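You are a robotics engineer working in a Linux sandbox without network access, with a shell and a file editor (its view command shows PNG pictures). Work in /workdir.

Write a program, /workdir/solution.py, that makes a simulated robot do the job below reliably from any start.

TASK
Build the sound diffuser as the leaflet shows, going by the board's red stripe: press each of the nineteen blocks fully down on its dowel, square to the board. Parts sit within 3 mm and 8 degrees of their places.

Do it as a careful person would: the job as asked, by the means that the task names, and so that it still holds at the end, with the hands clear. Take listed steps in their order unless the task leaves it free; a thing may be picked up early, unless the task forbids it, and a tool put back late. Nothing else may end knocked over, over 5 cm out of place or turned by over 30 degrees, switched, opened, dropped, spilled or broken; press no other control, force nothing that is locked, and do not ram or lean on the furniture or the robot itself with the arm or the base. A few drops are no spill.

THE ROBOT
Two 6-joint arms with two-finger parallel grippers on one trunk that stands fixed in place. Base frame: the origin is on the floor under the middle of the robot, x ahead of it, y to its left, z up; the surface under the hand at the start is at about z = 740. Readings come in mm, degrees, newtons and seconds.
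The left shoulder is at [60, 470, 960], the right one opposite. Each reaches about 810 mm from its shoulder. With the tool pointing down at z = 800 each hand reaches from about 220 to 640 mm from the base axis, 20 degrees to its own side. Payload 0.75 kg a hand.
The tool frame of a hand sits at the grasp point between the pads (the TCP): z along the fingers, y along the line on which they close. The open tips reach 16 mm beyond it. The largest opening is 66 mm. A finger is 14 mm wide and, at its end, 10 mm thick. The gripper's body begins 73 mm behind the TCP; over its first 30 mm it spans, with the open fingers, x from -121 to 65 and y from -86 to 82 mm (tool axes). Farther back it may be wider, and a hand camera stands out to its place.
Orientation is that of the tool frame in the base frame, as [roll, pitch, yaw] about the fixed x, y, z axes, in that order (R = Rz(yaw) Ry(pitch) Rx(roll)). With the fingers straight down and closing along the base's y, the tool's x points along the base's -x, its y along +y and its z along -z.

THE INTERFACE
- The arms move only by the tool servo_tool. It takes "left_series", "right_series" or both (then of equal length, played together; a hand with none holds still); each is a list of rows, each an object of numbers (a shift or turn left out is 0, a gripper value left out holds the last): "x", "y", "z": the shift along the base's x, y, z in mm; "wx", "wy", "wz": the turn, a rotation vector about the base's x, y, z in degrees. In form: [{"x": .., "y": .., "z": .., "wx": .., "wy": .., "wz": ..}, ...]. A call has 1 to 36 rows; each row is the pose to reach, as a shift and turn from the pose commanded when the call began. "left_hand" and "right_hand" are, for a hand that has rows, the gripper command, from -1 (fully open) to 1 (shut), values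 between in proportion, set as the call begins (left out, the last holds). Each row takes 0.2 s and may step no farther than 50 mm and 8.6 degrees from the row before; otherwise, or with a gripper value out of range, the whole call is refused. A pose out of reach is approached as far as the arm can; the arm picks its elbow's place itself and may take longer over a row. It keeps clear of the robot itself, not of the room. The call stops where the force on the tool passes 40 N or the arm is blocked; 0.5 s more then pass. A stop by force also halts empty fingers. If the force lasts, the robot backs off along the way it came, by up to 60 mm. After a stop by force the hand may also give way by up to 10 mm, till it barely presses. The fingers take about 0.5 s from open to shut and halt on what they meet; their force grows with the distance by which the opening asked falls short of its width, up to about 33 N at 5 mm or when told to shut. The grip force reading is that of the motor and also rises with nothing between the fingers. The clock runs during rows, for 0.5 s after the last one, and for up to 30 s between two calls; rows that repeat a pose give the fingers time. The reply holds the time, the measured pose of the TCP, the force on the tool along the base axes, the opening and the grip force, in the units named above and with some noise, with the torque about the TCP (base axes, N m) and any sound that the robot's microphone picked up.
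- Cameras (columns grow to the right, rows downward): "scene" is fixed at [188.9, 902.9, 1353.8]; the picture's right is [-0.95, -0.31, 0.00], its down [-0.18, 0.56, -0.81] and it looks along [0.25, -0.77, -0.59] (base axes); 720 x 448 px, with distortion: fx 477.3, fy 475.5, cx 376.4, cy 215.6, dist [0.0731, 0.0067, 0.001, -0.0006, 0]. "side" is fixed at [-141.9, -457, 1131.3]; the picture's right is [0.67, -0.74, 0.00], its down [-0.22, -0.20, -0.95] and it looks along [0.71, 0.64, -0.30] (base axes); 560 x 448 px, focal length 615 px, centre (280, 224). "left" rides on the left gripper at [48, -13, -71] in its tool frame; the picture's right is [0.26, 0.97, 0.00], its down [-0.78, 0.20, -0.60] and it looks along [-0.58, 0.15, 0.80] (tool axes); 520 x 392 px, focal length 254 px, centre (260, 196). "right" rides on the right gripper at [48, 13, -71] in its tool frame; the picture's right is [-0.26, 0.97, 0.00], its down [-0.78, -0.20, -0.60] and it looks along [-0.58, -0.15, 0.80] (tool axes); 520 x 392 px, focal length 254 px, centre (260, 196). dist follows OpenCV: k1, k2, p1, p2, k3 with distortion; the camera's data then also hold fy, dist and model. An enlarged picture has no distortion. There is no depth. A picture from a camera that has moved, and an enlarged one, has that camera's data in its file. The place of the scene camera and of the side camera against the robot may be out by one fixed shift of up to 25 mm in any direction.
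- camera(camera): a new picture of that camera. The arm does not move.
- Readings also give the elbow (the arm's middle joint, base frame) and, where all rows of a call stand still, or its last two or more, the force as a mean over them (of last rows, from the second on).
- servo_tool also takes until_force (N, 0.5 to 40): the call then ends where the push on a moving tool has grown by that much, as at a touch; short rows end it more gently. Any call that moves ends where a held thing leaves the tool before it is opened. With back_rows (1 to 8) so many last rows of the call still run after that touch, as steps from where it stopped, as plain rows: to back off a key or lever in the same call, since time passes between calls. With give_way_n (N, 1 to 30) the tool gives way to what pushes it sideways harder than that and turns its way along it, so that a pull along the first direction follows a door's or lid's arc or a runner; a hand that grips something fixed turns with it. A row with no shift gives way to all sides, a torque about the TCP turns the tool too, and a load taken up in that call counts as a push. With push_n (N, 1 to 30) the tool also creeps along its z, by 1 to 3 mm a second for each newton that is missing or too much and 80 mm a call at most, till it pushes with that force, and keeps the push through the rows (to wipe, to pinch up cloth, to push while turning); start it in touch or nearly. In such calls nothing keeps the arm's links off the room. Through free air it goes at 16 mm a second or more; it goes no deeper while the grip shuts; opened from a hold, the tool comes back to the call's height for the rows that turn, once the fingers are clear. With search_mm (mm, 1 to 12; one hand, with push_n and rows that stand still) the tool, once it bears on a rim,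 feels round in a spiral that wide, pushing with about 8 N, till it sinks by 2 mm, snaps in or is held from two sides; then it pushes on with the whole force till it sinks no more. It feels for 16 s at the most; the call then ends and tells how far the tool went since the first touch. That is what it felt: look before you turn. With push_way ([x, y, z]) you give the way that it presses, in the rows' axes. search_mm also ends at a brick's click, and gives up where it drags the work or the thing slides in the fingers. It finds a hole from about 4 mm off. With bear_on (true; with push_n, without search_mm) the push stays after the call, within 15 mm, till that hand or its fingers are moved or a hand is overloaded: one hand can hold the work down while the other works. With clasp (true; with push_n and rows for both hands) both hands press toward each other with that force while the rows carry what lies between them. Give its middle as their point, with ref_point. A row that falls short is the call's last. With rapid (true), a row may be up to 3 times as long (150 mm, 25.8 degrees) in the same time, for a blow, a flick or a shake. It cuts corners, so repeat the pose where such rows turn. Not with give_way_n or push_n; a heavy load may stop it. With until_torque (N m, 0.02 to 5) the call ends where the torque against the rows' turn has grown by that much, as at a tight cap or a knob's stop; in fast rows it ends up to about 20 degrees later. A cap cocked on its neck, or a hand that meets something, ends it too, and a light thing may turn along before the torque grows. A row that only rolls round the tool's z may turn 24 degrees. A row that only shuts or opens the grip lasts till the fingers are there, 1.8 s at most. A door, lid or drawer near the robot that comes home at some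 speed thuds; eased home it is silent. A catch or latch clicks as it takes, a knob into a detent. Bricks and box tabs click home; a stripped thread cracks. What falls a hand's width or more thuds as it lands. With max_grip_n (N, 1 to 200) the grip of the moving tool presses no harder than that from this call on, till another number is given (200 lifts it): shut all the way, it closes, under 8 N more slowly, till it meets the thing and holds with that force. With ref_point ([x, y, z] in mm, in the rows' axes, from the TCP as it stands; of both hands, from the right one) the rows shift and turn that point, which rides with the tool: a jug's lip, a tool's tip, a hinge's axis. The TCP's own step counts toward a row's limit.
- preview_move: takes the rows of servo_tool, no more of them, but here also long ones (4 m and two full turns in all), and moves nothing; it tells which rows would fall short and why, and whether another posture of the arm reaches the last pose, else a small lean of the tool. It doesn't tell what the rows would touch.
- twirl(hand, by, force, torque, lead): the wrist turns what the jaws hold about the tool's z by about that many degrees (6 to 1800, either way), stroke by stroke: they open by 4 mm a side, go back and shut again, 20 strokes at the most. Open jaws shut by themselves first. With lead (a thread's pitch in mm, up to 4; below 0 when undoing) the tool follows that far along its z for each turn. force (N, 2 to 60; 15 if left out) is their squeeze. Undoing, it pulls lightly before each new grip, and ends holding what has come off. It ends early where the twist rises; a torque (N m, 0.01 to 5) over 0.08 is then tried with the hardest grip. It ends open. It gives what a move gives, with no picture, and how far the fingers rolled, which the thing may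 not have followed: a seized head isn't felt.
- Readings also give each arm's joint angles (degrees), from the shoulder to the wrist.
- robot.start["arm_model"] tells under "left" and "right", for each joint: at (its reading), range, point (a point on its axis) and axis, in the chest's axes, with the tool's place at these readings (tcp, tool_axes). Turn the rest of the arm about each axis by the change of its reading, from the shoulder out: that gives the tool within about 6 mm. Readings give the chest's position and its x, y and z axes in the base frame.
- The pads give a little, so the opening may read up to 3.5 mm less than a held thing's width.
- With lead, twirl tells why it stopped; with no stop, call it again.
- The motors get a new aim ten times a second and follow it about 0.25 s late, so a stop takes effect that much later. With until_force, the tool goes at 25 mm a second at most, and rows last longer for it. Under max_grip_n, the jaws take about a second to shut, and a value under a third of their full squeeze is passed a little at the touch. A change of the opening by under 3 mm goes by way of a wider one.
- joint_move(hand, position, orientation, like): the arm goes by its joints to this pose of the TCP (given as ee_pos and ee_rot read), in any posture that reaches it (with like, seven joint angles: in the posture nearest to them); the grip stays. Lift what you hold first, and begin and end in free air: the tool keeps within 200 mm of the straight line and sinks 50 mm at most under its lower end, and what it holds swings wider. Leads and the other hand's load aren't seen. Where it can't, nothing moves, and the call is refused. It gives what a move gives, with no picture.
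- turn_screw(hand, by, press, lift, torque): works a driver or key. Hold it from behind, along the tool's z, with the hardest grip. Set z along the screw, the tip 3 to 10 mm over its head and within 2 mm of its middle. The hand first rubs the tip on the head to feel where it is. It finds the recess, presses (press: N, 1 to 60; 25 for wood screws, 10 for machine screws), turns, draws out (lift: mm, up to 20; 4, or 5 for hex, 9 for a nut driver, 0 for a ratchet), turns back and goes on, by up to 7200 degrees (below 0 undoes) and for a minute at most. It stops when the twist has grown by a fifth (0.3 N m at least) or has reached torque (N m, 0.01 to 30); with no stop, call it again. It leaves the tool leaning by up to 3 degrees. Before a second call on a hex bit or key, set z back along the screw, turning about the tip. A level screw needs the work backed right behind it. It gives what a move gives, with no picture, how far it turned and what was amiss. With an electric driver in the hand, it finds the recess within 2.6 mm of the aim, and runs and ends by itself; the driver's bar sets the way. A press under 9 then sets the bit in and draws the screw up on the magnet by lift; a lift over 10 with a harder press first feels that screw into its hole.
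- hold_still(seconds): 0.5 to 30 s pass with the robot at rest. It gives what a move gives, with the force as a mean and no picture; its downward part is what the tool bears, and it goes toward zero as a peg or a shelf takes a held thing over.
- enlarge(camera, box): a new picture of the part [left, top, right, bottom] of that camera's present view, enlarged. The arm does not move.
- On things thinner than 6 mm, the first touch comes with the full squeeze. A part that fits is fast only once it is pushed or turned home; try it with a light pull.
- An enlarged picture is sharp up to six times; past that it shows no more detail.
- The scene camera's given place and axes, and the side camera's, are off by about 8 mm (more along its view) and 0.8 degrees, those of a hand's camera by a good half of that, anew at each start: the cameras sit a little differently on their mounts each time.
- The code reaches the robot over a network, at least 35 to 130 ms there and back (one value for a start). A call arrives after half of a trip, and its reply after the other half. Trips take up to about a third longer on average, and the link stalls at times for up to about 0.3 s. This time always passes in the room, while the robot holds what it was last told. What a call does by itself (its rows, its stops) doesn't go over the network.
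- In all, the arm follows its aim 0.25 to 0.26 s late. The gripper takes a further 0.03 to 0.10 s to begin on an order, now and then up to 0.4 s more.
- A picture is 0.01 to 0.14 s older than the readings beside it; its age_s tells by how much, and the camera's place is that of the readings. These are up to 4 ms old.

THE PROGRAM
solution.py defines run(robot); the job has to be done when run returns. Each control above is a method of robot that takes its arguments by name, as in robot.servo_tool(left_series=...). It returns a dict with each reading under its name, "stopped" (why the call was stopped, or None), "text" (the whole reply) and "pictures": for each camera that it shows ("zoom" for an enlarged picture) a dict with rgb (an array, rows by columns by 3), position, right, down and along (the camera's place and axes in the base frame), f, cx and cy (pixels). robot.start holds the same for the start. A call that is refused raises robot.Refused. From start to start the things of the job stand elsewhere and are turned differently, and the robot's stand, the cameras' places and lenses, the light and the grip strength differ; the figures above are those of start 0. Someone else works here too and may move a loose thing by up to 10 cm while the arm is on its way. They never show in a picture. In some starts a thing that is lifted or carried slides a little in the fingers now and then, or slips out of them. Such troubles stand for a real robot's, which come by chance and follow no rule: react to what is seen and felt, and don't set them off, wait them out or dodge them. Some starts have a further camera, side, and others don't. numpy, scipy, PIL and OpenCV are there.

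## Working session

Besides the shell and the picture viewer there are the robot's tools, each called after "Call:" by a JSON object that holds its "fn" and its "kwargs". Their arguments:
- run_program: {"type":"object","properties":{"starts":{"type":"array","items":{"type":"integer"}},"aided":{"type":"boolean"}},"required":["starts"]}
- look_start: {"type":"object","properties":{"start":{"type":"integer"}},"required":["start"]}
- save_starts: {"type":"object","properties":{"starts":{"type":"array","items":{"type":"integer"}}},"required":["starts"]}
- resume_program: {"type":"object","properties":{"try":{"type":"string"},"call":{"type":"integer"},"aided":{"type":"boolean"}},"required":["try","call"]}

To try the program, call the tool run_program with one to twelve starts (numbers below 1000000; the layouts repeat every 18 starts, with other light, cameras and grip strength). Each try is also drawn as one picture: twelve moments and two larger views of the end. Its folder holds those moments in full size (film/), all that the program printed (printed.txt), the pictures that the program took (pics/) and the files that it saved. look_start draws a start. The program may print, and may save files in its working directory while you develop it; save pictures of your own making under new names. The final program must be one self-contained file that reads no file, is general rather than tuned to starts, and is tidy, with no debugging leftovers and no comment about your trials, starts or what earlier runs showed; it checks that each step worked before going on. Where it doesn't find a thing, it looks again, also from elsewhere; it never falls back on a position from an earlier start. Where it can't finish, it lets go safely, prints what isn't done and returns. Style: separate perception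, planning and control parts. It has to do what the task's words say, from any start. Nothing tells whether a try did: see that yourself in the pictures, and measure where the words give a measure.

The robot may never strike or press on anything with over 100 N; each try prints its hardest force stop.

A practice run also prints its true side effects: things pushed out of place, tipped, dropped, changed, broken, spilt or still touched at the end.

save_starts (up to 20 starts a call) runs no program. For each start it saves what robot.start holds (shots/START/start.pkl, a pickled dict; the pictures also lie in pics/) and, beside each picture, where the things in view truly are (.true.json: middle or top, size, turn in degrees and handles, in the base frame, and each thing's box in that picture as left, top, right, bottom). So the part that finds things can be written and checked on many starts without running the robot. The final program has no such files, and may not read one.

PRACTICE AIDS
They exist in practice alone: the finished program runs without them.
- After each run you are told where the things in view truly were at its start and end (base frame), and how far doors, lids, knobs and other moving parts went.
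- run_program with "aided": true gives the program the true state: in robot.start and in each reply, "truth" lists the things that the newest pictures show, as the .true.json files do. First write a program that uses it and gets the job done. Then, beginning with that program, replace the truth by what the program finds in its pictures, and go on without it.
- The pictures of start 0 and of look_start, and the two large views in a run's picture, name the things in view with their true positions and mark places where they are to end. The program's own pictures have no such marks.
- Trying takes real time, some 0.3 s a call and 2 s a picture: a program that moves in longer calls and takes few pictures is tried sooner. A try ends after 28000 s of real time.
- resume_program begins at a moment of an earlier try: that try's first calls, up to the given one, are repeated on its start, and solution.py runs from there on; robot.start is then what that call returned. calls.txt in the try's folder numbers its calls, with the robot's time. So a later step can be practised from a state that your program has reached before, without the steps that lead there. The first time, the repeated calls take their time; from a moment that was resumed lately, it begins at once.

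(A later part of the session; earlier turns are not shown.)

```bash
cd /workdir && cat src/e_map* 
```

```text
# ======================================================================================
# Perception: the map, and where the hands truly are in it
# ======================================================================================

class Calibration:
    """Where a tool truly is for given joint readings.

    The unknowns are the zero of each joint, the offsets of the tool and of the shoulder,
    and a small rest that holds only near the posture of the last picture.
    """

    REST = spread(0.6, 0.6, 0.15, 0.15)
    PRIOR = np.r_[np.array([1, 1, 1, 2.5, 2.5, 4]) * DEG, spread(4, 4, 0.6, 0.6), spread(4, 4, 0.4, 0.4), REST]
    size = len(PRIOR)

    def __init__(self, chain):
        self.chain = chain
        self.errors = np.zeros(self.size)
        self.last_joints = np.zeros(6)

    def adjust(self, step):
        self.errors = self.errors + step

    def _ends(self, errors):
        shoulder = shifted(*self.chain.shoulder)
        return nudged(shoulder, errors[12:18]) @ inverse(shoulder), nudged(np.eye(4), errors[6:12])

    def tool(self, joints, errors=None):
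        errors = self.errors if errors is None else errors
        base, offset = self._ends(errors)
        return nudged(base @ self.chain.forward(joints + errors[:6]) @ offset, errors[18:])

    def reading_for(self, tool):
        """The joint readings at which the tool truly has this pose."""
        base, offset = self._ends(self.errors)
        return self.chain.joints(inverse(base) @ nudged(tool, -self.errors[18:]) @ inverse(offset)) - self.errors[:6]

    def slopes(self, joints, mount):
        """The camera's twist for a small change of each unknown."""
        here = self.tool(joints) @ mount
        return np.array([twist_between(here, self.tool(joints, self.errors + step) @ mount) / 1e-4
                         for step in np.eye(self.size) * 1e-4]).T

    def fade(self, joints):
        """Forgets the rest as far as the arm has moved; gives what is kept and the new doubt."""
        kept = np.exp(-0.1 - np.linalg.norm(joints - self.last_joints) / (30 * DEG))
        self.last_joints = joints
        scale = np.r_[np.ones(18), np.full(6, kept)]
        self.errors = self.errors * scale
        drift = np.r_[np.full(6, 0.01 * DEG), spread(0.03, 0.03, 0.005, 0.005), spread(0.03, 0.03)]
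        return scale, np.r_[drift, self.REST * np.sqrt(1 - kept ** 2)]


class Belief:
    """One covariance for the poses of all things and the calibrations of both arms."""

    def __init__(self):
        self.members, self.covariance = [], np.zeros((0, 0))

    def rows(self, *members):
        first = dict(zip(self.members, np.cumsum([0] + [member.size for member in self.members])))
        return np.array([first[member] + k for member in members for k in range(member.size)], int)

    def add(self, member, sigma):
        self.members.append(member)
        self.covariance = np.pad(self.covariance, (0, member.size))
        self.loosen(member, sigma)

    def drop(self, member):
        rows = self.rows(member)
        self.covariance = np.delete(np.delete(self.covariance, rows, 0), rows, 1)
        self.members.remove(member)

    def loosen(self, member, sigma, scale=1.0):
        rows = self.rows(member)
        self.covariance[rows] *= np.reshape(scale, (-1, 1))
        self.covariance[:, rows] *= scale
        self.covariance[rows, rows] += sigma ** 2

    def prior(self, calibration, slopes, things):
        """How the camera and the things hang on all unknowns, and their covariance."""
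        matrix = np.zeros((6 + 6 * len(things), len(self.covariance)))
        matrix[:6, self.rows(calibration)] = slopes
        matrix[np.arange(6, len(matrix)), self.rows(*things)] = 1
        return matrix, matrix @ self.covariance @ matrix.T

    def update(self, matrix, prior, fit):
        gain = np.linalg.solve(prior, matrix @ self.covariance).T
        step = gain @ fit.step
        self.covariance = self.covariance - gain @ (prior - fit.covariance) @ gain.T
        self.covariance = (self.covariance + self.covariance.T) / 2
        for member in self.members:
            member.adjust(step[self.rows(member)])


class World:
    """All that the pictures have shown."""

    UNKNOWN = ON_TABLE + spread(60, yaw=30)

    def __init__(self, arms):
        self.arms = arms
        self.clear()

    def clear(self):
        self.belief = Belief()
        for arm in self.arms:
            arm.calibration.errors[:] = 0
            self.belief.add(arm.calibration, Calibration.PRIOR)
        self.board = self.leaflet = self.plan = None
        self.loose, self.seated = [], {}
        self.unlatched = set()                  # cells whose blocks have not been heard to stay home
        self.fit = Fit({}, {}, None, None)      # of the last picture
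        self.board_lost = False
        self.bare = np.zeros((len(WORK_Y), len(WORK_X)), bool)      # seen to be table
        self.strange = np.zeros_like(self.bare)                     # seen to be something else
        self.suspect = np.zeros(self.bare.shape)                    # how likely a lost block lies there

    @property
    def blocks(self):
        return self.loose + list(self.seated.values())

    @property
    def things(self):
        return [thing for thing in (self.board, self.leaflet) if thing] + self.blocks

    @property
    def table(self):
        """A mask of the work area's grid that the table spans."""
        mask = np.zeros(self.bare.shape, np.uint8)
        if self.bare.any():
            cv2.fillConvexPoly(mask, cv2.convexHull(np.argwhere(self.bare)[:, ::-1].astype(np.int32)), 1)
        return mask

    @property
    def foreign(self):
        """Where something stands on the table that is not known as part of the kit."""
        odd = self.strange & ~self.bare & (cv2.erode(self.table, disc(4)) > cv2.dilate(footprints(self.things), disc(3)))
        return cv2.morphologyEx(odd.astype(np.uint8), cv2.MORPH_OPEN, disc(4)) > 0

    def free_places(self, block, radius):
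        """Points of the table with bare room of that radius for the block, and some more."""
        others = [thing for thing in self.things if thing is not block]
        ground = cv2.morphologyEx((self.bare & (self.suspect < 0.2)).astype(np.uint8), cv2.MORPH_CLOSE, disc(3))
        cells = int(radius / STEP)
        free = cv2.erode(ground, disc(cells + 3), borderValue=0) > cv2.dilate(footprints(others), disc(cells + 7))
        return grid_of(WORK_X, WORK_Y, TABLE_Z)[::4, ::4][free[::4, ::4]]

    def lacking(self, colour):
        """How many blocks of a colour are neither on the table, nor on the board, nor in a hand."""
        held = [arm.load for arm in self.arms if arm.load]
        return COUNTS[colour] - sum(block.colour == colour for block in self.blocks + held)

    def open_cells(self, colour):
        return [cell for cell in self.plan if self.plan[cell] == colour and cell not in self.seated]

    def confirms(self, *things):
        """Did the last picture show these things where they are believed to be?"""
        return self.fit.count(*things) >= 25 and self.fit.share(*things) > 0.6

    def confirms_board(self):
        return self.confirms(self.board, *self.seated.values())

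    def set_plan(self, plan):
        self.plan = plan
        self._show_dowels()

    def _show_dowels(self):
        self.board.shape = board_shape(tuple(cell for cell in self.plan if cell not in self.seated))

    def add_loose(self, block, sigma=UNKNOWN):
        self.loose.append(block)
        self.belief.add(block, sigma)

    def add_seated(self, cell, latched):
        self.unlatched = self.unlatched - {cell} if latched else self.unlatched | {cell}
        self.seated[cell] = new_block(self.plan[cell], seat_pose(cell, self.plan[cell]), self.board)
        self.belief.add(self.seated[cell], spread(0.7, 3, 1.5, 3))
        self._show_dowels()

    def remove(self, block):
        self.belief.drop(block)
        self.loose = [other for other in self.loose if other is not block]
        self.seated = {cell: other for cell, other in self.seated.items() if other is not block}
        if self.plan:
            self._show_dowels()

    def lose(self, block):
        """A block is not where it was."""
        self.remove(block)
        self.forget_near(block.middle)

    def forget_near(self, place):
        """A block may now lie anyhow near this place, so the table there has to be seen again."""
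        distance = np.linalg.norm(grid_of(WORK_X, WORK_Y, 0)[..., :2] - place[:2], axis=2)
        ours = cv2.dilate(self.table, disc(8)) > cv2.dilate(self.foreign.astype(np.uint8), disc(12))
        self.suspect = np.maximum(self.suspect, np.exp(-distance / 90) * ours)

    def board_touched(self):
        self.belief.loosen(self.board, spread(1.5, yaw=0.7))

    def observe(self, view, calibration, joints, mount):
        """Takes in a picture from a hand's camera; tells whether it could be placed in the map."""
        scale, drift = calibration.fade(joints)
        self.belief.loosen(calibration, drift, scale)
        view.pose = anchor = calibration.tool(joints) @ mount
        slopes = calibration.slopes(joints, mount)
        self.fit = Fit({}, {}, None, None)
        if self.board is None:
            self.board = find_board(view, spread(8, 8, 3, 0.1))
            if self.board is None:
                return False
            self.belief.add(self.board, self.UNKNOWN)
        things = [t for t in self.things if view.inside(view.project(carry(t.placed, t.shape.points))).any()]
        if self.board not in things:
            things.insert(0, self.board)
        for thing in things:
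            self.belief.loosen(thing, spread(0.15, 0.2, 0.2, 0.4) if thing.parent else spread(0.3, yaw=0.25))
        priors = {thing: thing.pose for thing in self.things}

        def fitted(things, reaches):
            matrix, prior = self.belief.prior(calibration, slopes, things)
            others = [thing for thing in self.things if thing not in things]
            poses = [anchor] + [priors.setdefault(thing, thing.pose) for thing in things]
            return matrix, prior, refine(view, things, prior, others, reaches, poses)

        doubt = self._aim_doubt(self.belief.prior(calibration, slopes, things)[1])
        unsure = doubt > 2.5
        if unsure:
            aim_camera(view, things, min(doubt, 12))
        *_, fit = fitted(things, (11, 7, 4, 2) if doubt > 1.5 else (7, 4, 2))
        placed = not unsure or (fit.count(*things) > 12 * min(doubt, 10) and fit.share(*things) > 0.65)
        if placed:
            things = self._revise(view, things, fit, priors, anchor if not unsure else view.pose)
            matrix, prior, self.fit = fitted(things, (4, 2))
        for thing, pose in priors.items():
            thing.pose = pose
        if placed:
            self.belief.update(matrix, prior, self.fit)
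            calibration.errors[18:] += twist_between(calibration.tool(joints), view.pose @ inverse(mount))
            self._note_table(view)
        return placed

    @staticmethod
    def _aim_doubt(prior):
        """By how many degrees at the most the camera's aim may be out against the things."""
        sigma = np.sqrt(np.diag(np.linalg.inv(np.linalg.inv(prior)[:6, :6])))
        return 3 * (sigma[3:].max() + sigma[:3].max() / 300) / DEG

    def _revise(self, view, things, fit, priors, camera):
        """Follows things that have been moved and takes in new ones; gives those to be fitted."""
        seated = list(self.seated.values())
        if fit.count(self.board, *seated) >= 30:
            self.board_lost = fit.share(self.board, *seated) < 0.5
        if self.board_lost:
            self._follow_board(view, priors, camera)
        else:
            for block in seated:
                if fit.count(block) >= 20 and fit.share(block) < 0.3 and self._is_gone(view, block, 0.2):
                    self.lose(block)
        weak = [t for t in self.loose + [self.leaflet] if fit.count(t) >= 20 and fit.share(t) < 0.55]
        for thing in weak:
            thing.pose = priors[thing]
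        for block in [thing for thing in weak if thing.colour]:
            if self._is_gone(view, block, 0.6):
                self.lose(block)
        fresh = self._discover(view, [thing for thing in self.things if thing not in weak])
        for block in self.loose:
            if block in weak and not stands_free(block, fresh):
                self.remove(block)
        for block, doubt in fresh.items():
            self._take_in(block, doubt, fit)
        fresh = list(fresh) + self._revise_leaflet(view, self.leaflet is None or self.leaflet in weak)
        left_out = weak + ([self.board] + seated if self.board_lost else [])
        return [thing for thing in things + fresh if thing in self.things and thing not in left_out]

    def _follow_board(self, view, priors, camera):
        seated = list(self.seated.values())
        view.pose = camera
        for thing in [self.board] + seated:
            thing.pose = priors[thing]
        if follow_board(view, self.board, seated, self.loose):
            self.board_lost, priors[self.board] = False, self.board.pose
            self.belief.loosen(self.board, self.UNKNOWN)

    def _is_gone(self, view, block, least_colour):
        seen, coloured = colour_share(view, block, self.things)
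        return seen > 0.4 and coloured < least_colour

    def _revise_leaflet(self, view, missing):
        """Seeks the leaflet anew if it is missing, or if it cannot be read where it is believed to be."""
        if not missing and (self.plan or read_plan(view, self.leaflet, self.blocks)):
            return []
        card = find_leaflet(view, self.board, self.blocks)
        if card is None or not (missing or read_plan(view, card, self.blocks)):
            return []
        if self.leaflet:
            self.belief.drop(self.leaflet)
        self.leaflet = card
        self.belief.add(card, spread(60, 1, 0.7, 30))
        return [card]

    def _discover(self, view, known):
        """Unknown blocks, each with the doubt about its pose. Fallen ones are sought only where one was lost."""
        area, fresh = self.suspect > 0.02, {}
        for colour in reversed(HEIGHTS):
            others = known + list(fresh)
            finds = {block: (merit, self.UNKNOWN) for block, merit in find_resting(view, colour, STANDING, others).items()}
            if area.any() and self.lacking(colour) > 0:
                finds |= {block: (merit, self.UNKNOWN) for block, merit in find_resting(view, colour, LYING, others).items()
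                          if (footprints([block]) & area).any()}
                sure = [block for block in finds if finds[block][0] > 0.88]
                finds |= {block: (merit - 0.03, 2 * LEANING)
                          for block, merit in find_leaning(view, colour, others + sure, area).items()}
            for block in sorted(finds, key=lambda block: -finds[block][0]):
                if stands_free(block, fresh):
                    fresh[block] = finds[block][1]
        return fresh

    def _take_in(self, block, doubt, fit):
        """One block too many is a known one that has been moved, if one is near and unseen."""
        def distance(other):
            return np.linalg.norm(other.middle - block.middle)

        twins = [other for other in self.loose
                 if other.colour == block.colour and fit.share(other) < 0.55 and distance(other) < 140]
        if self.lacking(block.colour) <= 0 and twins:
            self.remove(min(twins, key=distance))
        self.add_loose(block, doubt)

    def _note_table(self, view):
        """Notes where the table shows bare, and where something that is not of the kit."""
        grid = grid_of(WORK_X, WORK_Y, TABLE_Z)
        pixels = view.project(grid)
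        steep = np.linalg.norm(grid[..., :2] - view.eye[:2], axis=2) < 1.3 * (view.eye[2] - TABLE_Z)
        seen = (sample(cv2.erode(view.past(self.things), disc(3)), pixels) > 0.9) & steep
        bare = cv2.morphologyEx(sample(view.colours["table"], pixels), cv2.MORPH_OPEN, disc(3)) > 0.9
        self.bare |= seen & bare
        self.strange |= seen & ~bare
        self.suspect *= ~(seen & bare) & any(self.lacking(colour) > 0 for colour in HEIGHTS)
```

```bash
cd /workdir && sed -n 22,108p src/c_percept.py; cat src/f_kin* src/h_control*
```

```text
def saturated(contrast):
    contrast = np.maximum(contrast, 0)
    return contrast ** 2 / (contrast ** 2 + EDGE_CONTRAST ** 2)


def disc(radius):
    return cv2.getStructuringElement(cv2.MORPH_ELLIPSE, (2 * radius + 1,) * 2)


class View:
    """A picture, with its camera's pose as reported and as now believed."""

    def __init__(self, picture):
        self.picture = picture
        self.rgb = picture["rgb"][..., :3].astype(np.float32)
        self.f = picture["f"]
        self.centre = np.array([picture["cx"], picture["cy"]]) - 0.5
        self.size = np.array(self.rgb.shape[1::-1])
        axes = np.c_[picture["right"], picture["down"], picture["along"]]
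        self.reported = pose_of(Rotation.from_matrix(axes).as_matrix(), picture["position"])
        self.pose = self.reported
        self.riders = NO_SOLIDS      # solids that ride with the camera, in its own frame
        self.grey = None             # the table's colour as this camera sees it
        self.smooth = cv2.GaussianBlur(self.rgb, (0, 0), 0.7)
        self.slopes = [cv2.Scharr(self.smooth, cv2.CV_32F, 1 - k, k) / 32 for k in (0, 1)]
        self.level = cv2.GaussianBlur(self.rgb.max(2), (0, 0), 4.0) + 25
        self._edge_maps = {}

    @property
    def eye(self):
        return self.pose[:3, 3]

    def of_mask(self, mask):
        """The same view with nothing but a mask in its picture."""
        view = View(dict(self.picture, rgb=np.dstack([mask * 200] * 3)))
        view.pose, view.riders = self.pose, self.riders
        return view

    def project(self, points):
        local = (points - self.eye) @ self.pose[:3, :3]
        return local[..., :2] / np.maximum(local[..., 2:], 1.0) * self.f + self.centre

    def point_at(self, pixel, height):
        """The point at that height which the pixel shows."""
        ray = self.pose[:3, :3] @ np.r_[(pixel - self.centre) / self.f, 1]
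        return self.eye + ray * (height - self.eye[2]) / min(ray[2], -0.05)

    def inside(self, pixels, border=3):
        return ((pixels > border) & (pixels < self.size - 1 - border)).all(-1)

    def across(self, points, tangents):
        """The pixels of edge points, and the unit steps across the edges there."""
        pixels = self.project(points)
        along = unit(self.project(points + 0.1 * tangents) - pixels)
        return pixels, along[..., ::-1] * [1, -1]

    def shows(self, points, things=()):
        """Which points lie in the picture with nothing in front of them."""
        solids = np.concatenate([carry_planes(self.pose, self.riders)] + [t.solids for t in things])
        hidden = blocked(self.eye, points + 3 * unit(self.eye - points), solids, 0.0).any(1)
        return self.inside(self.project(points)) & ~hidden

    def add_riders(self, solids):
        self.riders = np.concatenate([self.riders, solids])
        self.__dict__.pop("past_riders", None)

    @cached_property
    def past_riders(self):
        """A mask of the pixels that the fingers and their load leave free."""
        grid = np.stack(np.meshgrid(*[np.arange(0, n, 4) + 1.5 for n in self.size]), -1)
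        rays = np.c_[(grid.reshape(-1, 2) - self.centre) / self.f, np.ones(grid.size // 2)] * 400
        free = ~blocked(np.zeros(3), rays, self.riders, 1.5).any(1).reshape(grid.shape[:2])
        return cv2.resize(free.astype(np.float32), tuple(map(int, self.size)))

    def past(self, things):
        """A mask of the pixels that neither the riders nor these things cover."""
        mask = self.past_riders.copy()
        for thing in things:
            pixels = self.project(thing.corners)
            if np.abs(pixels).max() < 3000:
                cv2.fillConvexPoly(mask, cv2.convexHull(np.round(pixels).astype(np.int32)), 0.0)
        return mask

    @cached_property
    def colours(self):
        """A mask for each colour of the kit, and one for the bare table."""
        tint = cv2.GaussianBlur(self.smooth, (0, 0), 0.8) / self.grey.astype(np.float32)

# ======================================================================================
# Planning: the arm's kinematics
# ======================================================================================

TOOL_DOWN = turned(y=np.pi)


class Chain:
    """An arm of six joints: turn, shoulder, elbow, and a roll-bend-roll wrist."""

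    def __init__(self, model, chest):
        shoulder, elbow, wrist = (np.array(model["point"][k]) for k in (1, 3, 5))
        self.shoulder = shoulder + chest
        self.upper = np.linalg.norm(elbow - shoulder)
        self.fore = np.linalg.norm(wrist - elbow)
        self.hand = np.linalg.norm(np.array(model["tcp"]) - wrist)
        forearm = (wrist - elbow) / self.fore
        bend = np.arccos(forearm @ (elbow - shoulder) / self.upper)
        self.crank = model["at"][3] * DEG - bend
        self.limits = np.array([model["range"][k] for k in (0, 1, 3, 4, 5, 6)]) * DEG

    def frames(self, joints):
        """The frame at each joint after its turn, and the tool's."""
        elbow = self.upper * np.array([np.sin(self.crank), 0, np.cos(self.crank)])
        links = [self.shoulder, np.zeros(3), elbow, np.zeros(3), [0, 0, self.fore], np.zeros(3)]
        pose, frames = np.eye(4), []
        for link, axis, angle in zip(links, (2, 1, 1, 2, 1, 2), joints):
            pose = pose @ pose_of(rotation_of(np.eye(3)[axis] * angle), link)
            frames.append(pose)
        return frames + [pose @ shifted(z=self.hand)]

    def forward(self, joints):
        return self.frames(joints)[-1]

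    def jacobian(self, joints):
        """The tool's twist for a small turn of each joint."""
        *frames, tool = self.frames(joints)
        axes = np.array([frame[:3, axis] for frame, axis in zip(frames, (2, 1, 1, 2, 1, 2))])
        arms = tool[:3, 3] - np.array([frame[:3, 3] for frame in frames])
        return np.c_[np.cross(axes, arms), axes].T

    def wrist(self, tool):
        return tool[:3, 3] - self.hand * tool[:3, 2] - self.shoulder

    def joints(self, tool):
        """The elbow-up joint angles for a tool pose; the arm is stretched if it is too far."""
        x, y, z = self.wrist(tool)
        a, b = self.upper, self.fore
        bend = np.arccos(np.clip((x * x + y * y + z * z - a * a - b * b) / (2 * a * b), -1, 1))
        upper = np.arctan2(np.hypot(x, y), z) - np.arctan2(b * np.sin(bend), a + b * np.cos(bend))
        turn = np.arctan2(y, x)
        r = (rotation_of([0, 0, turn]) @ rotation_of([0, upper + bend, 0])).T @ tool[:3, :3]
        return np.array([turn, upper - self.crank, bend + self.crank, np.arctan2(r[1, 2], r[0, 2]),
                         np.arccos(np.clip(r[2, 2], -1, 1)), np.arctan2(r[2, 1], -r[2, 0])])

    def slack(self, joints):
        """By about how many mm a posture lies inside the range that the arm works well in."""
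        a, b = self.upper, self.fore
        stretch = a + b - 5 - np.sqrt(a * a + b * b + 2 * a * b * np.cos(joints[2] - self.crank))
        room = min((joints - self.limits[:, 0]).min(), (self.limits[:, 1] - joints).min()) - 4 * DEG
        return min(stretch, 300 * room, 150 * (joints[4] - 10 * DEG), 60 * (115 * DEG - abs(joints[3])))

    def lag(self, joints, heading):
        """By how much each joint stays behind its command: its sag, and friction against its heading."""
        frames = self.frames(joints)
        upper, fore, hand = np.diff([frames[k][:3, 3] for k in (1, 2, 4, 6)], axis=0) @ frames[0][:3, 0] / 100
        lever = -self.jacobian(joints)[2] / 100
        sag = [0, -0.314 * upper - 0.191 * fore - 0.155 * hand, -0.141 * fore + 0.31 * hand,
               -0.225 * lever[3], -0.082 * lever[4], 0]
        friction = np.array([0.168, 0.103 + 0.147 * abs(upper + fore), 0.345, 0.184, 0.234, 0.125])
        return (sag + heading * friction) * DEG


# ======================================================================================
# Control: one arm with its gripper and its camera
# ======================================================================================

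ROW_KEYS = ("x", "y", "z", "wx", "wy", "wz")
ROW_UNITS = np.array([1, 1, 1, DEG, DEG, DEG])
JOINT_STIFFNESS = np.array([280.0, 280.0, 280.0, 40.0, 40.0, 40.0]) * 1000    # N mm per radian
DEAD_ZONE = np.array([0.04, 0.04, 0.04, 0.1, 0.1, 0.1]) * DEG


class Setback(Exception):
    """A step went wrong, and the job has to be planned anew."""


class Arm:
    """One arm. Its aims are true tool poses in the map; the lag of its joints is allowed for."""

    def __init__(self, robot, side):
        self.robot, self.side = robot, side
        self.chain = Chain(robot.start["arm_model"][side], np.array(robot.start["chest position"]))
        self.calibration = Calibration(self.chain)
        self._take(robot.start)
        self.command = self.reading
        self.command_known = False
        self.trim = np.zeros(6)     # what the joints have lately lagged beyond the usual
        self.sounds = []
        self.nominal_mount = inverse(self.reading) @ View(robot.start["pictures"][side]).reported
        self.mount = self.nominal_mount     # the camera's pose in the tool frame
        self.grey = None
        self.load = None            # the block in the fingers, in the tool frame
        self.load_seen = False      # whether the last picture showed how it lies

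    def _take(self, reply):
        turn = Rotation.from_euler("xyz", reply[self.side + "_ee_rot"], degrees=True).as_matrix()
        self.reading = pose_of(turn, reply[self.side + "_ee_pos"])
        self.opening = reply[self.side + "_width"]
        self.angles = reply[self.side + "_joint angles"]

    @property
    def joints(self):
        return self.chain.joints(self.reading)

    @property
    def tool(self):
        return self.calibration.tool(self.joints)

    @property
    def slide_room(self):
        """How far the load can slide down before it leaves the fingers."""
        top = carry(self.tool, self.load.corners)[:, 2].max()
        return max(top - carry(self.tool, [0, 0, TIP_Z])[2], 0)

    @property
    def latched(self):
        """Was the last sound that of a block snapping home?"""
        return self.sounds[-1:] == ["snap"]

    def slack(self, tool):
        return self.chain.slack(self.calibration.reading_for(tool))

    def take_bearings(self):
        """Commands the present pose outright, so that rows start from a known one. Needs free air."""
        if not self.command_known:
            pose = self.chain.forward(self.joints + self.chain.lag(self.joints, 0))
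            angles = Rotation.from_matrix(pose[:3, :3]).as_euler("xyz", degrees=True)
            try:
                reply = self.robot.joint_move(hand=self.side, position=pose[:3, 3].tolist(),
                                              orientation=angles.tolist(), like=list(self.angles))
            except self.robot.Refused:
                return
            self._take(reply)
            self.command, self.command_known = pose, not reply["stopped"]

    def _send(self, commands, **options):
        """Plays commanded poses as rows."""
        rows = []
        for last, pose in zip([self.command] + commands, commands):
            twist = twist_between(last, pose)
            count = int(max(np.linalg.norm(twist[:3]) / 48, np.linalg.norm(twist[3:]) / (8 * DEG))) + 1
            rows += [nudged(last, twist * (k + 1) / count) for k in range(count)]
        while rows:
            twists = list(itertools.takewhile(lambda twist: np.linalg.norm(twist[3:]) < 160 * DEG,
                                              (twist_between(self.command, row) for row in rows[:36])))
            series = [dict(zip(ROW_KEYS, map(float, twist / ROW_UNITS))) for twist in twists]
            reply = self.robot.servo_tool(**{self.side + "_series": series}, **options)
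            self._take(reply)
            self.sounds += re.findall(r"\b(snap|pop)\b", " ".join(re.findall(r"heard: (.*)", reply["text"])))
            self.command, rows = rows[len(series) - 1], rows[len(series):]
            if reply["stopped"] or "out of reach" in reply["text"]:
                self.command, self.command_known = self.reading, False
                raise Setback(f"the {self.side} arm stopped: {reply['stopped'] or 'out of reach'}")

    def follow(self, path, push=0.0):
        """Goes through tool poses, one a row, and bears down with so many newtons at the end."""
        last, heading, commands = self.joints, np.zeros(6), []
        for k, pose in enumerate(path):
            aim = self.calibration.reading_for(pose)
            moving = np.abs(aim - last) > DEAD_ZONE
            heading, last = np.where(moving, np.sign(aim - last), heading), np.where(moving, aim, last)
            lean = -self.chain.jacobian(aim)[2] * push * (k + 1) / len(path) / JOINT_STIFFNESS
            commands.append(self.chain.forward(aim + self.chain.lag(aim, heading) + self.trim + lean))
        self._send(commands)

    def travel(self, route):
        self.trim = np.zeros(6)
        self.follow(route)
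        self.take_bearings()

    def glide(self, goal, step=8.0, push=0.0):
        """Goes straight to the goal, by so many mm a row, and slows down at the end."""
        start = self.tool
        twist = twist_between(start, goal)
        count = int(max(np.linalg.norm(twist[:3]) / step, np.linalg.norm(twist[3:]) / (3 * DEG)) * 1.5) + 2
        self.follow([nudged(start, twist * share) for share in np.sin(np.arange(1, count + 1) / count * QUARTER)], push)

    def miss(self, goal):
        """How far the foot of the held block, or else the tool, lies from where the goal has it."""
        point = np.zeros(3)
        if self.load:
            point = self.load.corners[np.argsort(carry(goal, self.load.corners)[:, 2])[:4]].mean(0)
        return carry(self.tool, point) - carry(goal, point)

    def settle(self, goal, within, tries=4):
        """Glides to a goal in free air, and corrects till it is within so many mm sideways."""
        for attempt in range(tries):
            if np.linalg.norm(self.miss(goal) * [1, 1, 0.4]) < within:
                return
            if attempt:
                error = self.calibration.reading_for(goal) - self.joints
                self.trim += np.clip(0.4 * error, -0.12 * DEG, 0.12 * DEG)
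            self.glide(goal)

    def set_opening(self, opening):
        if abs(opening - self.opening) > 1.5:
            self._send([self.command], **{self.side + "_hand": 1 - 2 * opening / FULL_OPENING})

    def holds_block(self):
        return SIDE - 4 < self.opening < SIDE + 2.5

    def snapshot(self):
        picture = self.robot.camera(camera=self.side)["pictures"][self.side]
        self.reading = View(picture).reported @ inverse(self.nominal_mount)
        return picture

    def view_of(self, picture):
        """A picture of this arm's camera as a view, posed as the calibration believes, and the joints then."""
        view = View(picture)
        joints = self.chain.joints(view.reported @ inverse(self.nominal_mount))
        view.pose, view.grey = self.calibration.tool(joints) @ self.mount, self.grey
        view.add_riders(carry_planes(inverse(self.mount), finger_solids(self.opening)))
        return view, joints
```

```bash
cd /workdir && cat src/g_plan*
```

```text
# ======================================================================================
# Planning: grips, routes and viewpoints
# ======================================================================================

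TILTS = (0, -12, 12, 22, 32, 40, 47, 54)
DEPTHS = {"white": (11,), "yellow": (12, 26), "blue": (12, 24, 36), "black": (12, 24, 36)}
GRASP_OPENING, RELEASE_OPENING = 44.0, 40.0
HOVER = 22.0                # the fingertips wait that far over a block
FOREIGN_TOP = TABLE_Z + 100
SIGHT = unit(np.array([-0.3, 0.0, 1.0]))    # where a hand's camera sees past the fingers

# How a fallen block is stood up, a quarter turn at a time. For each lie that it can be
# set down in, the best first: the tilts that do it, and those that can then go on.
RAISING_TILTS, TOPPLING_TILTS = (45, -45, 54, -38), (135, -135, 126, -142)
RIGHTING = (
    (STANDING, RAISING_TILTS, ()),
    (LYING, (90, -90, 70, -70, 110, -110, 55, -55, 125, -125) + TOPPLING_TILTS, RAISING_TILTS),
    (UPSIDE_DOWN, (180, 158, 140, 126), TOPPLING_TILTS),
)


class Room:
    """What a hand has to keep clear of."""

    def __init__(self, world, *without, extra=()):
        things = [thing for thing in (*world.things, *extra) if thing not in without]
        self.boxes = np.concatenate([NO_SOLIDS] + [thing.solids for thing in things])
        corners = np.concatenate([np.zeros((0, 8, 3))] + [carry(t.placed, t.shape.corners) for t in things])
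        self.low, self.high = corners.min(1), corners.max(1)
        cells = cv2.distanceTransform((~world.foreign).astype(np.uint8), cv2.DIST_L2, 3)
        self.nearness = np.maximum(20 - cells, 0) * STEP

    def gap(self, points, enough=25.0):
        """How far the points stay from the table and the kit, up to what is enough."""
        near = ((self.low < points.max(0) + enough) & (self.high > points.min(0) - enough)).all(1)
        return min(enough, points[:, 2].min() - TABLE_Z, gap_between(points, self.boxes[near]))

    def foreign_gap(self, points):
        """How far the points stay from what else stands on the table."""
        beside = 20 * STEP - sample(self.nearness, grid_place(points))
        return np.hypot(beside, np.maximum(points[:, 2] - FOREIGN_TOP, 0)).min()

    def lets_pass(self, arm, tool):
        """Is there room for the hand to sweep by here, even if its load has slid down?"""
        points = carry(tool, hand_skin(round(arm.opening)))
        if arm.load:
            load = carry(tool @ arm.load.pose, block_skin(arm.load.colour))
            points = np.r_[points, load, load - [0, 0, arm.slide_room]]
        return self.gap(points) > 15 and self.foreign_gap(points) > 12


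@dataclass(frozen=True)
class Grip:
    """A way to hold a block: the tool leans by tilt degrees from its axis, the pads lie depth mm from its top."""
    arm: object
    colour: str
    tilt: float
    depth: float

    @cached_property
    def pose(self):
        """The tool's pose in the block's frame."""
        return (shifted(z=HEIGHTS[self.colour] / 2 - self.depth) @ turned(y=-self.tilt * DEG)
                @ TOOL_DOWN @ shifted(z=-PAD_Z))

    def hover(self, block):
        """How far over its grip on that block the tool waits."""
        return block.corners[:, 2].max() - carry(block.placed @ self.pose, [0, 0, PAD_Z])[2] + TIP_Z - PAD_Z + HOVER

    @property
    def cost(self):
        """Upright and deep grips are the safest."""
        return self.tilt ** 2 / 80 + 0.4 * (max(DEPTHS[self.colour]) - self.depth)


@dataclass
class Move:
    """A block is to be taken with a grip, and go into a cell or else onto a spot of the table."""
    cost: float
    block: Thing
    grip: Grip
    cell: tuple = None
    spot: np.ndarray = None


def station(arm, room, pose, grip_pose, rise, opening, margin=1.0):
    """The cost of holding a block at a pose, and the best of the block's four like turns.

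    Plans ask for a margin, so that they still hold after the next picture.
    """
    best = np.inf, None
    for quarter in range(4):
        turn = pose @ turned(z=quarter * QUARTER)
        tool = turn @ grip_pose
        slack = arm.slack(tool) if tool[2, 2] < -0.5 else -1.0
        if slack >= 0:
            slack = min(slack, arm.slack(shifted(z=rise) @ tool))
        if slack < 4 * margin:
            continue
        skin = carry(tool, hand_skin(opening))
        gap, joints = room.gap(skin, 9), arm.calibration.reading_for(tool)
        cost = (0.4 * (9 - gap) ** 2 + 0.03 * max(28 - slack, 0) ** 2 + 2 * abs(joints[5]) + 3 * abs(joints[3])
                + 4 * max(10 - room.foreign_gap(skin), 0))
        if gap > 2 * margin and cost < best[0]:
            best = cost, turn
    return best


def gates(world, cell):
    """What a block's foot passes on its way into a cell, from the top: height and room to the side."""
    levels = {DOWEL_LENGTH: np.zeros(2)}
    for other, block in world.seated.items():
        away = np.subtract(cell, other)
        if np.abs(away).max() == 1:
            height = HEIGHTS[block.colour]
            levels[height] = levels.get(height, 0) + away / (away @ away) ** 1.5
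    return [(height, np.clip(levels[height], -1, 1)) for height in sorted(levels, reverse=True)]


def within_reach(arm, tool):
    """The pose, leant outward as far as the arm needs to reach it."""
    out = unit((tool[:3, 3] - arm.chain.shoulder) * [1, 1, 0])
    for lean in np.arange(0, 40, 1.5) * DEG:
        pose = nudged(tool, np.r_[0, 0, 0, np.cross(out, [0, 0, 1]) * lean])
        if arm.slack(pose) > 0:
            return pose
    return tool


def clear_above(arm, room, tool):
    """The lowest pose over this one at which the hand has room to pass."""
    for rise in np.arange(0, 200, 8):
        pose = within_reach(arm, shifted(z=rise) @ tool)
        if room.lets_pass(arm, pose):
            break
    return pose


def drawn_back(arm, tool):
    """A pose near this one that is upright enough for the camera to see what lies below."""
    lean = np.arccos(np.clip(-tool[2, 2], -1, 1))
    back = max(lean - 14 * DEG, 0)
    wrist = carry(tool, [0, 0, -arm.chain.hand])
    inward = unit((arm.chain.shoulder - wrist) * [1, 1, 0]) * 50 * back
    return shifted(*wrist + inward) @ turned(*unit(np.cross(tool[:3, 2], [0, 0, -1])) * back) @ shifted(*-wrist) @ tool


def eased(span):
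    """Shares of a way that is so many full steps long, with a gentle start and end."""
    count = int(span * 1.5) + 2
    return (1 - np.cos(np.arange(1, count + 1) / count * np.pi)) / 2


def upright_leg(arm, tool, start, end):
    """Poses straight over the tool's, from one height to another."""
    if abs(end - start) < 1:
        return []
    return [within_reach(arm, shifted(z=start + share * (end - start) - tool[2, 3]) @ tool)
            for share in eased(abs(end - start) / 22)]


def level_leg(arm, start, end):
    """Poses at one height on which the arm swings by its joints."""
    first, last = arm.calibration.reading_for(start), arm.calibration.reading_for(end)
    span = max(np.linalg.norm((end - start)[:3, 3]) / 28, np.abs(last - first).max() / (6 * DEG))
    poses = [arm.calibration.tool(first + share * (last - first)) for share in eased(span)]
    return [within_reach(arm, shifted(z=start[2, 3] - pose[2, 3]) @ pose) for pose in poses]


def route(arm, room, goal):
    """Up, across at the least height that is clear, and down to the goal."""
    start = arm.tool
    lowest = max(start[2, 3], goal[2, 3])
    for top in np.arange(lowest, max(lowest, 1030) + 1, 10):
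        ends = [within_reach(arm, shifted(z=top - pose[2, 3]) @ pose) for pose in (start, goal)]
        across = level_leg(arm, *ends)
        if all(room.lets_pass(arm, pose) for pose in ends + across):
            break
    return upright_leg(arm, start, start[2, 3], top) + across + upright_leg(arm, goal, top, goal[2, 3])


def cheapest(moves):
    return min(filter(None, moves), key=lambda move: move.cost, default=None)


class Planner:
    """Chooses what to do next, from the map and from what has failed so far."""

    RELAY_COST, FAILURE_COST = 22.0, 18.0

    def __init__(self, world, arms):
        self.world, self.arms = world, arms
        self.failures = Counter()
        self.eyes = []      # the places that the cameras have looked from

    def grasp(self, grip, block, room=None, margin=1.0):
        """The cost of taking a block, and its pose as the grip is to meet it."""
        return station(grip.arm, room or Room(self.world, block), block.placed, grip.pose,
                       grip.hover(block), GRASP_OPENING, margin)

    def seating(self, arm, grip_pose, cell, room=None, margin=1.0):
        """The cost of pressing a block into a cell, and its pose there. A steep tool sees little of it."""
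        seat = self.world.board.pose @ seat_pose(cell, self.world.plan[cell])
        rise = gates(self.world, cell)[0][0] + 8
        cost, turn = station(arm, room or Room(self.world), seat, grip_pose, rise, RELEASE_OPENING, margin)
        return cost + max(np.arccos(np.clip(-grip_pose[2, 2], -1, 1)) / DEG - 15, 0) ** 2 / 12, turn

    def _grips(self, colour, tilts=TILTS):
        """Grips with these tilts: near the top, at the middle or near the hole, as the tool points."""
        height, near = HEIGHTS[colour], DEPTHS[colour]
        return [Grip(arm, colour, tilt, depth) for arm, tilt in itertools.product(self.arms, tilts)
                for depth in (near if abs(tilt) < 55 else height - np.array(near) if abs(tilt) > 125 else [height / 2])]

    def _options(self, grips, target, cost_of):
        """Those of the grips that can serve a block or a cell, with their costs, the cheapest first."""
        costs = [(grip, cost_of(grip)[0] + self.FAILURE_COST * self.failures[target, grip.arm, grip.tilt])
                 for grip in grips]
        return {grip: cost for grip, cost in sorted(costs, key=lambda entry: entry[1]) if cost < np.inf}

    def _picks(self, block, tilts=TILTS, room=None):
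        room = room or Room(self.world, block)
        return self._options(self._grips(block.colour, tilts), block, lambda grip: self.grasp(grip, block, room))

    def next_move(self, colour):
        """Stands up what has fallen, fetches what would get walled in, builds on, or makes room; else None."""
        loose = self.world.loose
        return (cheapest(self._righting(block) for block in loose if not stands_upright(block))
                or cheapest(self._setting_aside(block) for block in loose if self._gets_walled_in(block))
                or self._building(colour)
                or cheapest(self._clearing(block) for block in loose if block.colour == colour))

    def _gets_walled_in(self, block):
        """Will the blocks that go onto the board before this one stand in the way of every grip?"""
        world = self.world
        built = [new_block(colour, seat_pose(cell, colour), world.board) for cell, colour in world.plan.items()
                 if HEIGHTS[colour] <= HEIGHTS[block.colour]]
        room = Room(world, *world.loose, extra=built)
        return stands_upright(block) and all(
            self.grasp(grip, block, room, 1.5)[1] is None for grip in self._grips(block.colour))

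    def regrip(self, cell):
        """A move that takes a seated block where it is and presses it again."""
        block = self.world.seated[cell]
        return cheapest(Move(cost + grip.cost, block, grip, cell) for grip, cost in self._picks(block).items())

    def _building(self, colour):
        """The best move toward the farthest open cell that can be served."""
        world, room = self.world, Room(self.world)
        picks = {block: self._picks(block) for block in world.loose if block.colour == colour and stands_upright(block)}

        def distance(cell):
            place = carry(world.board.pose, [*cell_centre(cell), 0])
            return min(np.linalg.norm(place - arm.chain.shoulder) for arm in self.arms)

        for cell in sorted(world.open_cells(colour), key=distance, reverse=True):
            seats = self._options(self._grips(colour), cell, lambda grip: self.seating(grip.arm, grip.pose, cell, room))
            direct = cheapest(Move(cost + seats[grip] + grip.cost, block, grip, cell)
                              for block in picks for grip, cost in picks[block].items() if grip in seats)
            move = self._relay(picks, seats, direct.cost if direct else np.inf) or direct
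            if move:
                return move
        return None

    def _relay(self, picks, seats, bound):
        """A move to a spot where another grip takes the block over, if that costs less than the bound."""
        pairs = [(cost + first.cost + seats[second] + second.cost + self.RELAY_COST, block, first, second)
                 for block in picks for first, cost in picks[block].items() for second in seats if first != second]
        best, tried = None, set()
        for cost, block, first, second in sorted(pairs, key=lambda pair: pair[0]):
            kind = first.arm, first.tilt, second.arm, second.tilt
            if cost >= bound or kind in tried:
                continue
            tried.add(kind)
            extra, spot = self.spot_for(block, [(grip.arm, grip.pose) for grip in (first, second)])
            if cost + extra < bound:
                bound, best = cost + extra - 5, Move(cost + extra, block, first, spot=spot)
        return best

    def _righting(self, block):
        """A move that turns a fallen block toward standing, or lays it where that can be done."""
        for lie, tilts, onward in RIGHTING:
            for first, cost in list(self._picks(block, tilts).items())[:4]:
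                seconds = [[grip] for grip in self._grips(block.colour, onward) if grip.arm is first.arm] or [[]]
                for second in seconds:
                    holds = [(grip.arm, grip.pose) for grip in [first] + second]
                    extra, spot = self.spot_for(block, holds, lie, near=block.middle)
                    if spot is not None:
                        return Move(cost + extra, block, first, spot=spot)
        return None

    def _clearing(self, block):
        """A move that takes a block to an easier spot, or first takes a neighbour out of its way."""
        world = self.world
        empty = Room(world, *world.loose)
        tilts, ways = TILTS if stands_upright(block) else [tilt for _, tilts, _ in RIGHTING for tilt in tilts], []
        if self._picks(block):
            return self._setting_aside(block)
        for grip, cost in self._picks(block, tilts, empty).items():
            skin = carry(self.grasp(grip, block, empty)[1] @ grip.pose, hand_skin(GRASP_OPENING))
            blockers = [other for other in world.loose if other is not block and gap_between(skin, other.solids) < 5]
            ways.append((cost + 30 * len(blockers), blockers, skin[skin[:, 2] < FOREIGN_TOP + 20]))
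        for _, blockers, skin in sorted(ways, key=lambda way: way[0]):
            move = cheapest(self._setting_aside(other, skin) for other in blockers)
            if move:
                return move
        return None

    def _setting_aside(self, block, shun=()):
        """A move that takes a block to a spot that is easy to reach, away from the given points."""
        for grip, cost in list(self._picks(block).items())[:3]:
            holds = [(grip.arm, grip.pose), (grip.arm, Grip(grip.arm, block.colour, 12, grip.depth).pose)]
            extra, spot = self.spot_for(block, holds, near=block.middle, shun=[*shun, block.middle])
            if spot is not None:
                return Move(cost + extra, block, grip, spot=spot)
        return None

    def spot_for(self, block, holds, lie=STANDING, near=None, shun=()):
        """The cost and the pose of a free spot on the table where each of the holds can serve the block."""
        world, room = self.world, Room(self.world, block)
        radius = np.linalg.norm(carry(lie, block_half(block.colour))[:2])
        places = world.free_places(block, radius) + [0, 0, rest_height(block.colour, lie)]
        usable = np.ones(len(places), bool)
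        for point in shun:
            usable &= np.linalg.norm((places - point)[:, :2], axis=1) > 55
        for arm, grip_pose in holds:
            drop = max(-(lie @ turned(z=half) @ grip_pose)[2, 2] for half in (0, np.pi))
            wrist = arm.chain.hand * np.array([np.sqrt(max(1 - drop ** 2, 0)), drop])
            away = places - arm.chain.shoulder
            reach = np.hypot(np.hypot(away[:, 0], away[:, 1]) - wrist[0], away[:, 2] + wrist[1] + 60)
            usable &= reach < arm.chain.upper + arm.chain.fore - 12
        near = world.board.middle if near is None else near
        places = places[usable][np.argsort(np.linalg.norm(places[usable] - near, axis=1))]
        ranks = np.cumsum(np.arange(30))
        best = np.inf, None
        for place in places[ranks[ranks < len(places)]]:
            for pose in self._turns_at(place, holds, lie):
                cost = 0.01 * np.linalg.norm(place - near)
                for arm, grip_pose in holds:
                    if cost < best[0]:
                        cost += 0.5 * station(arm, room, pose, grip_pose, 50, GRASP_OPENING, 1.5)[0]
                best = min(best, (cost, pose), key=lambda entry: entry[0])
            if best[0] < 10:
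                break
        return best

    @staticmethod
    def _turns_at(place, holds, lie):
        """Poses at a place that face the arms, more or less."""
        yaws = [np.arctan2(*(place - arm.chain.shoulder)[1::-1]) for arm, _ in holds]
        between = (yaws[0] + wrapped(yaws[-1] - yaws[0], QUARTER) / 2) / DEG
        return [shifted(*place) @ turn for turn in yaw_turns(between, between + (359 if lie is LYING else 89), 30, lie)]

    def blind_spot(self, searched):
        """The place on the table where a block is most likely to have been overlooked."""
        world, grid = self.world, grid_of(WORK_X, WORK_Y, TABLE_Z)
        unseen = ~world.bare & (world.table > cv2.dilate(footprints(world.things), disc(3)))
        unseen = unseen * np.exp(-np.linalg.norm(grid - world.board.middle, axis=2) / 400)
        reach = np.min([np.linalg.norm((grid - arm.chain.shoulder)[..., :2], axis=2) for arm in self.arms], 0)
        score = cv2.blur((unseen + 10 * world.suspect) * (reach < 720), (15, 15)) + 1e-3 * world.table
        for place in searched:
            score *= 1 - 0.9 * np.exp(-(np.linalg.norm(grid - place, axis=2) / 90) ** 2)
        return grid.reshape(-1, 3)[score.argmax()]

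    def viewpoint(self, points, distance, arms=None):
        """An arm and a pose from which its camera sees the points, from a new side if it can."""
        room, target, best = Room(self.world), points.mean(0), (np.inf, None, None)
        for arm, lean, yaw, far in itertools.product(arms or self.arms, (-15, 0, 15, 30, 45), range(-180, 180, 30),
                                                     (1.0, 1.3)):
            turn = turned(z=yaw * DEG) @ turned(y=-lean * DEG) @ TOOL_DOWN
            eye = target - carry(turn, SIGHT) * distance * far
            tool = shifted(*eye - carry(turn, arm.mount[:3, 3])) @ turn
            stale = sum(np.exp(-np.linalg.norm(eye - old) / 60) for old in self.eyes[-12:])
            cost = 0.02 * abs(lean) + far + 1.5 * stale + np.linalg.norm((tool - arm.tool)[:3, 3]) / 500
            if cost > best[0] or tool[2, 3] < FOREIGN_TOP + 40 or arm.slack(tool) < 3:
                continue
            cost += 6 * blocked(eye, points + 3 * unit(eye - points), room.boxes, 0.0).any(1).mean()
            if cost < best[0] and room.gap(carry(tool, hand_skin(FULL_OPENING))) >= 25:
                best = cost, arm, tool
        return best[1:]
```

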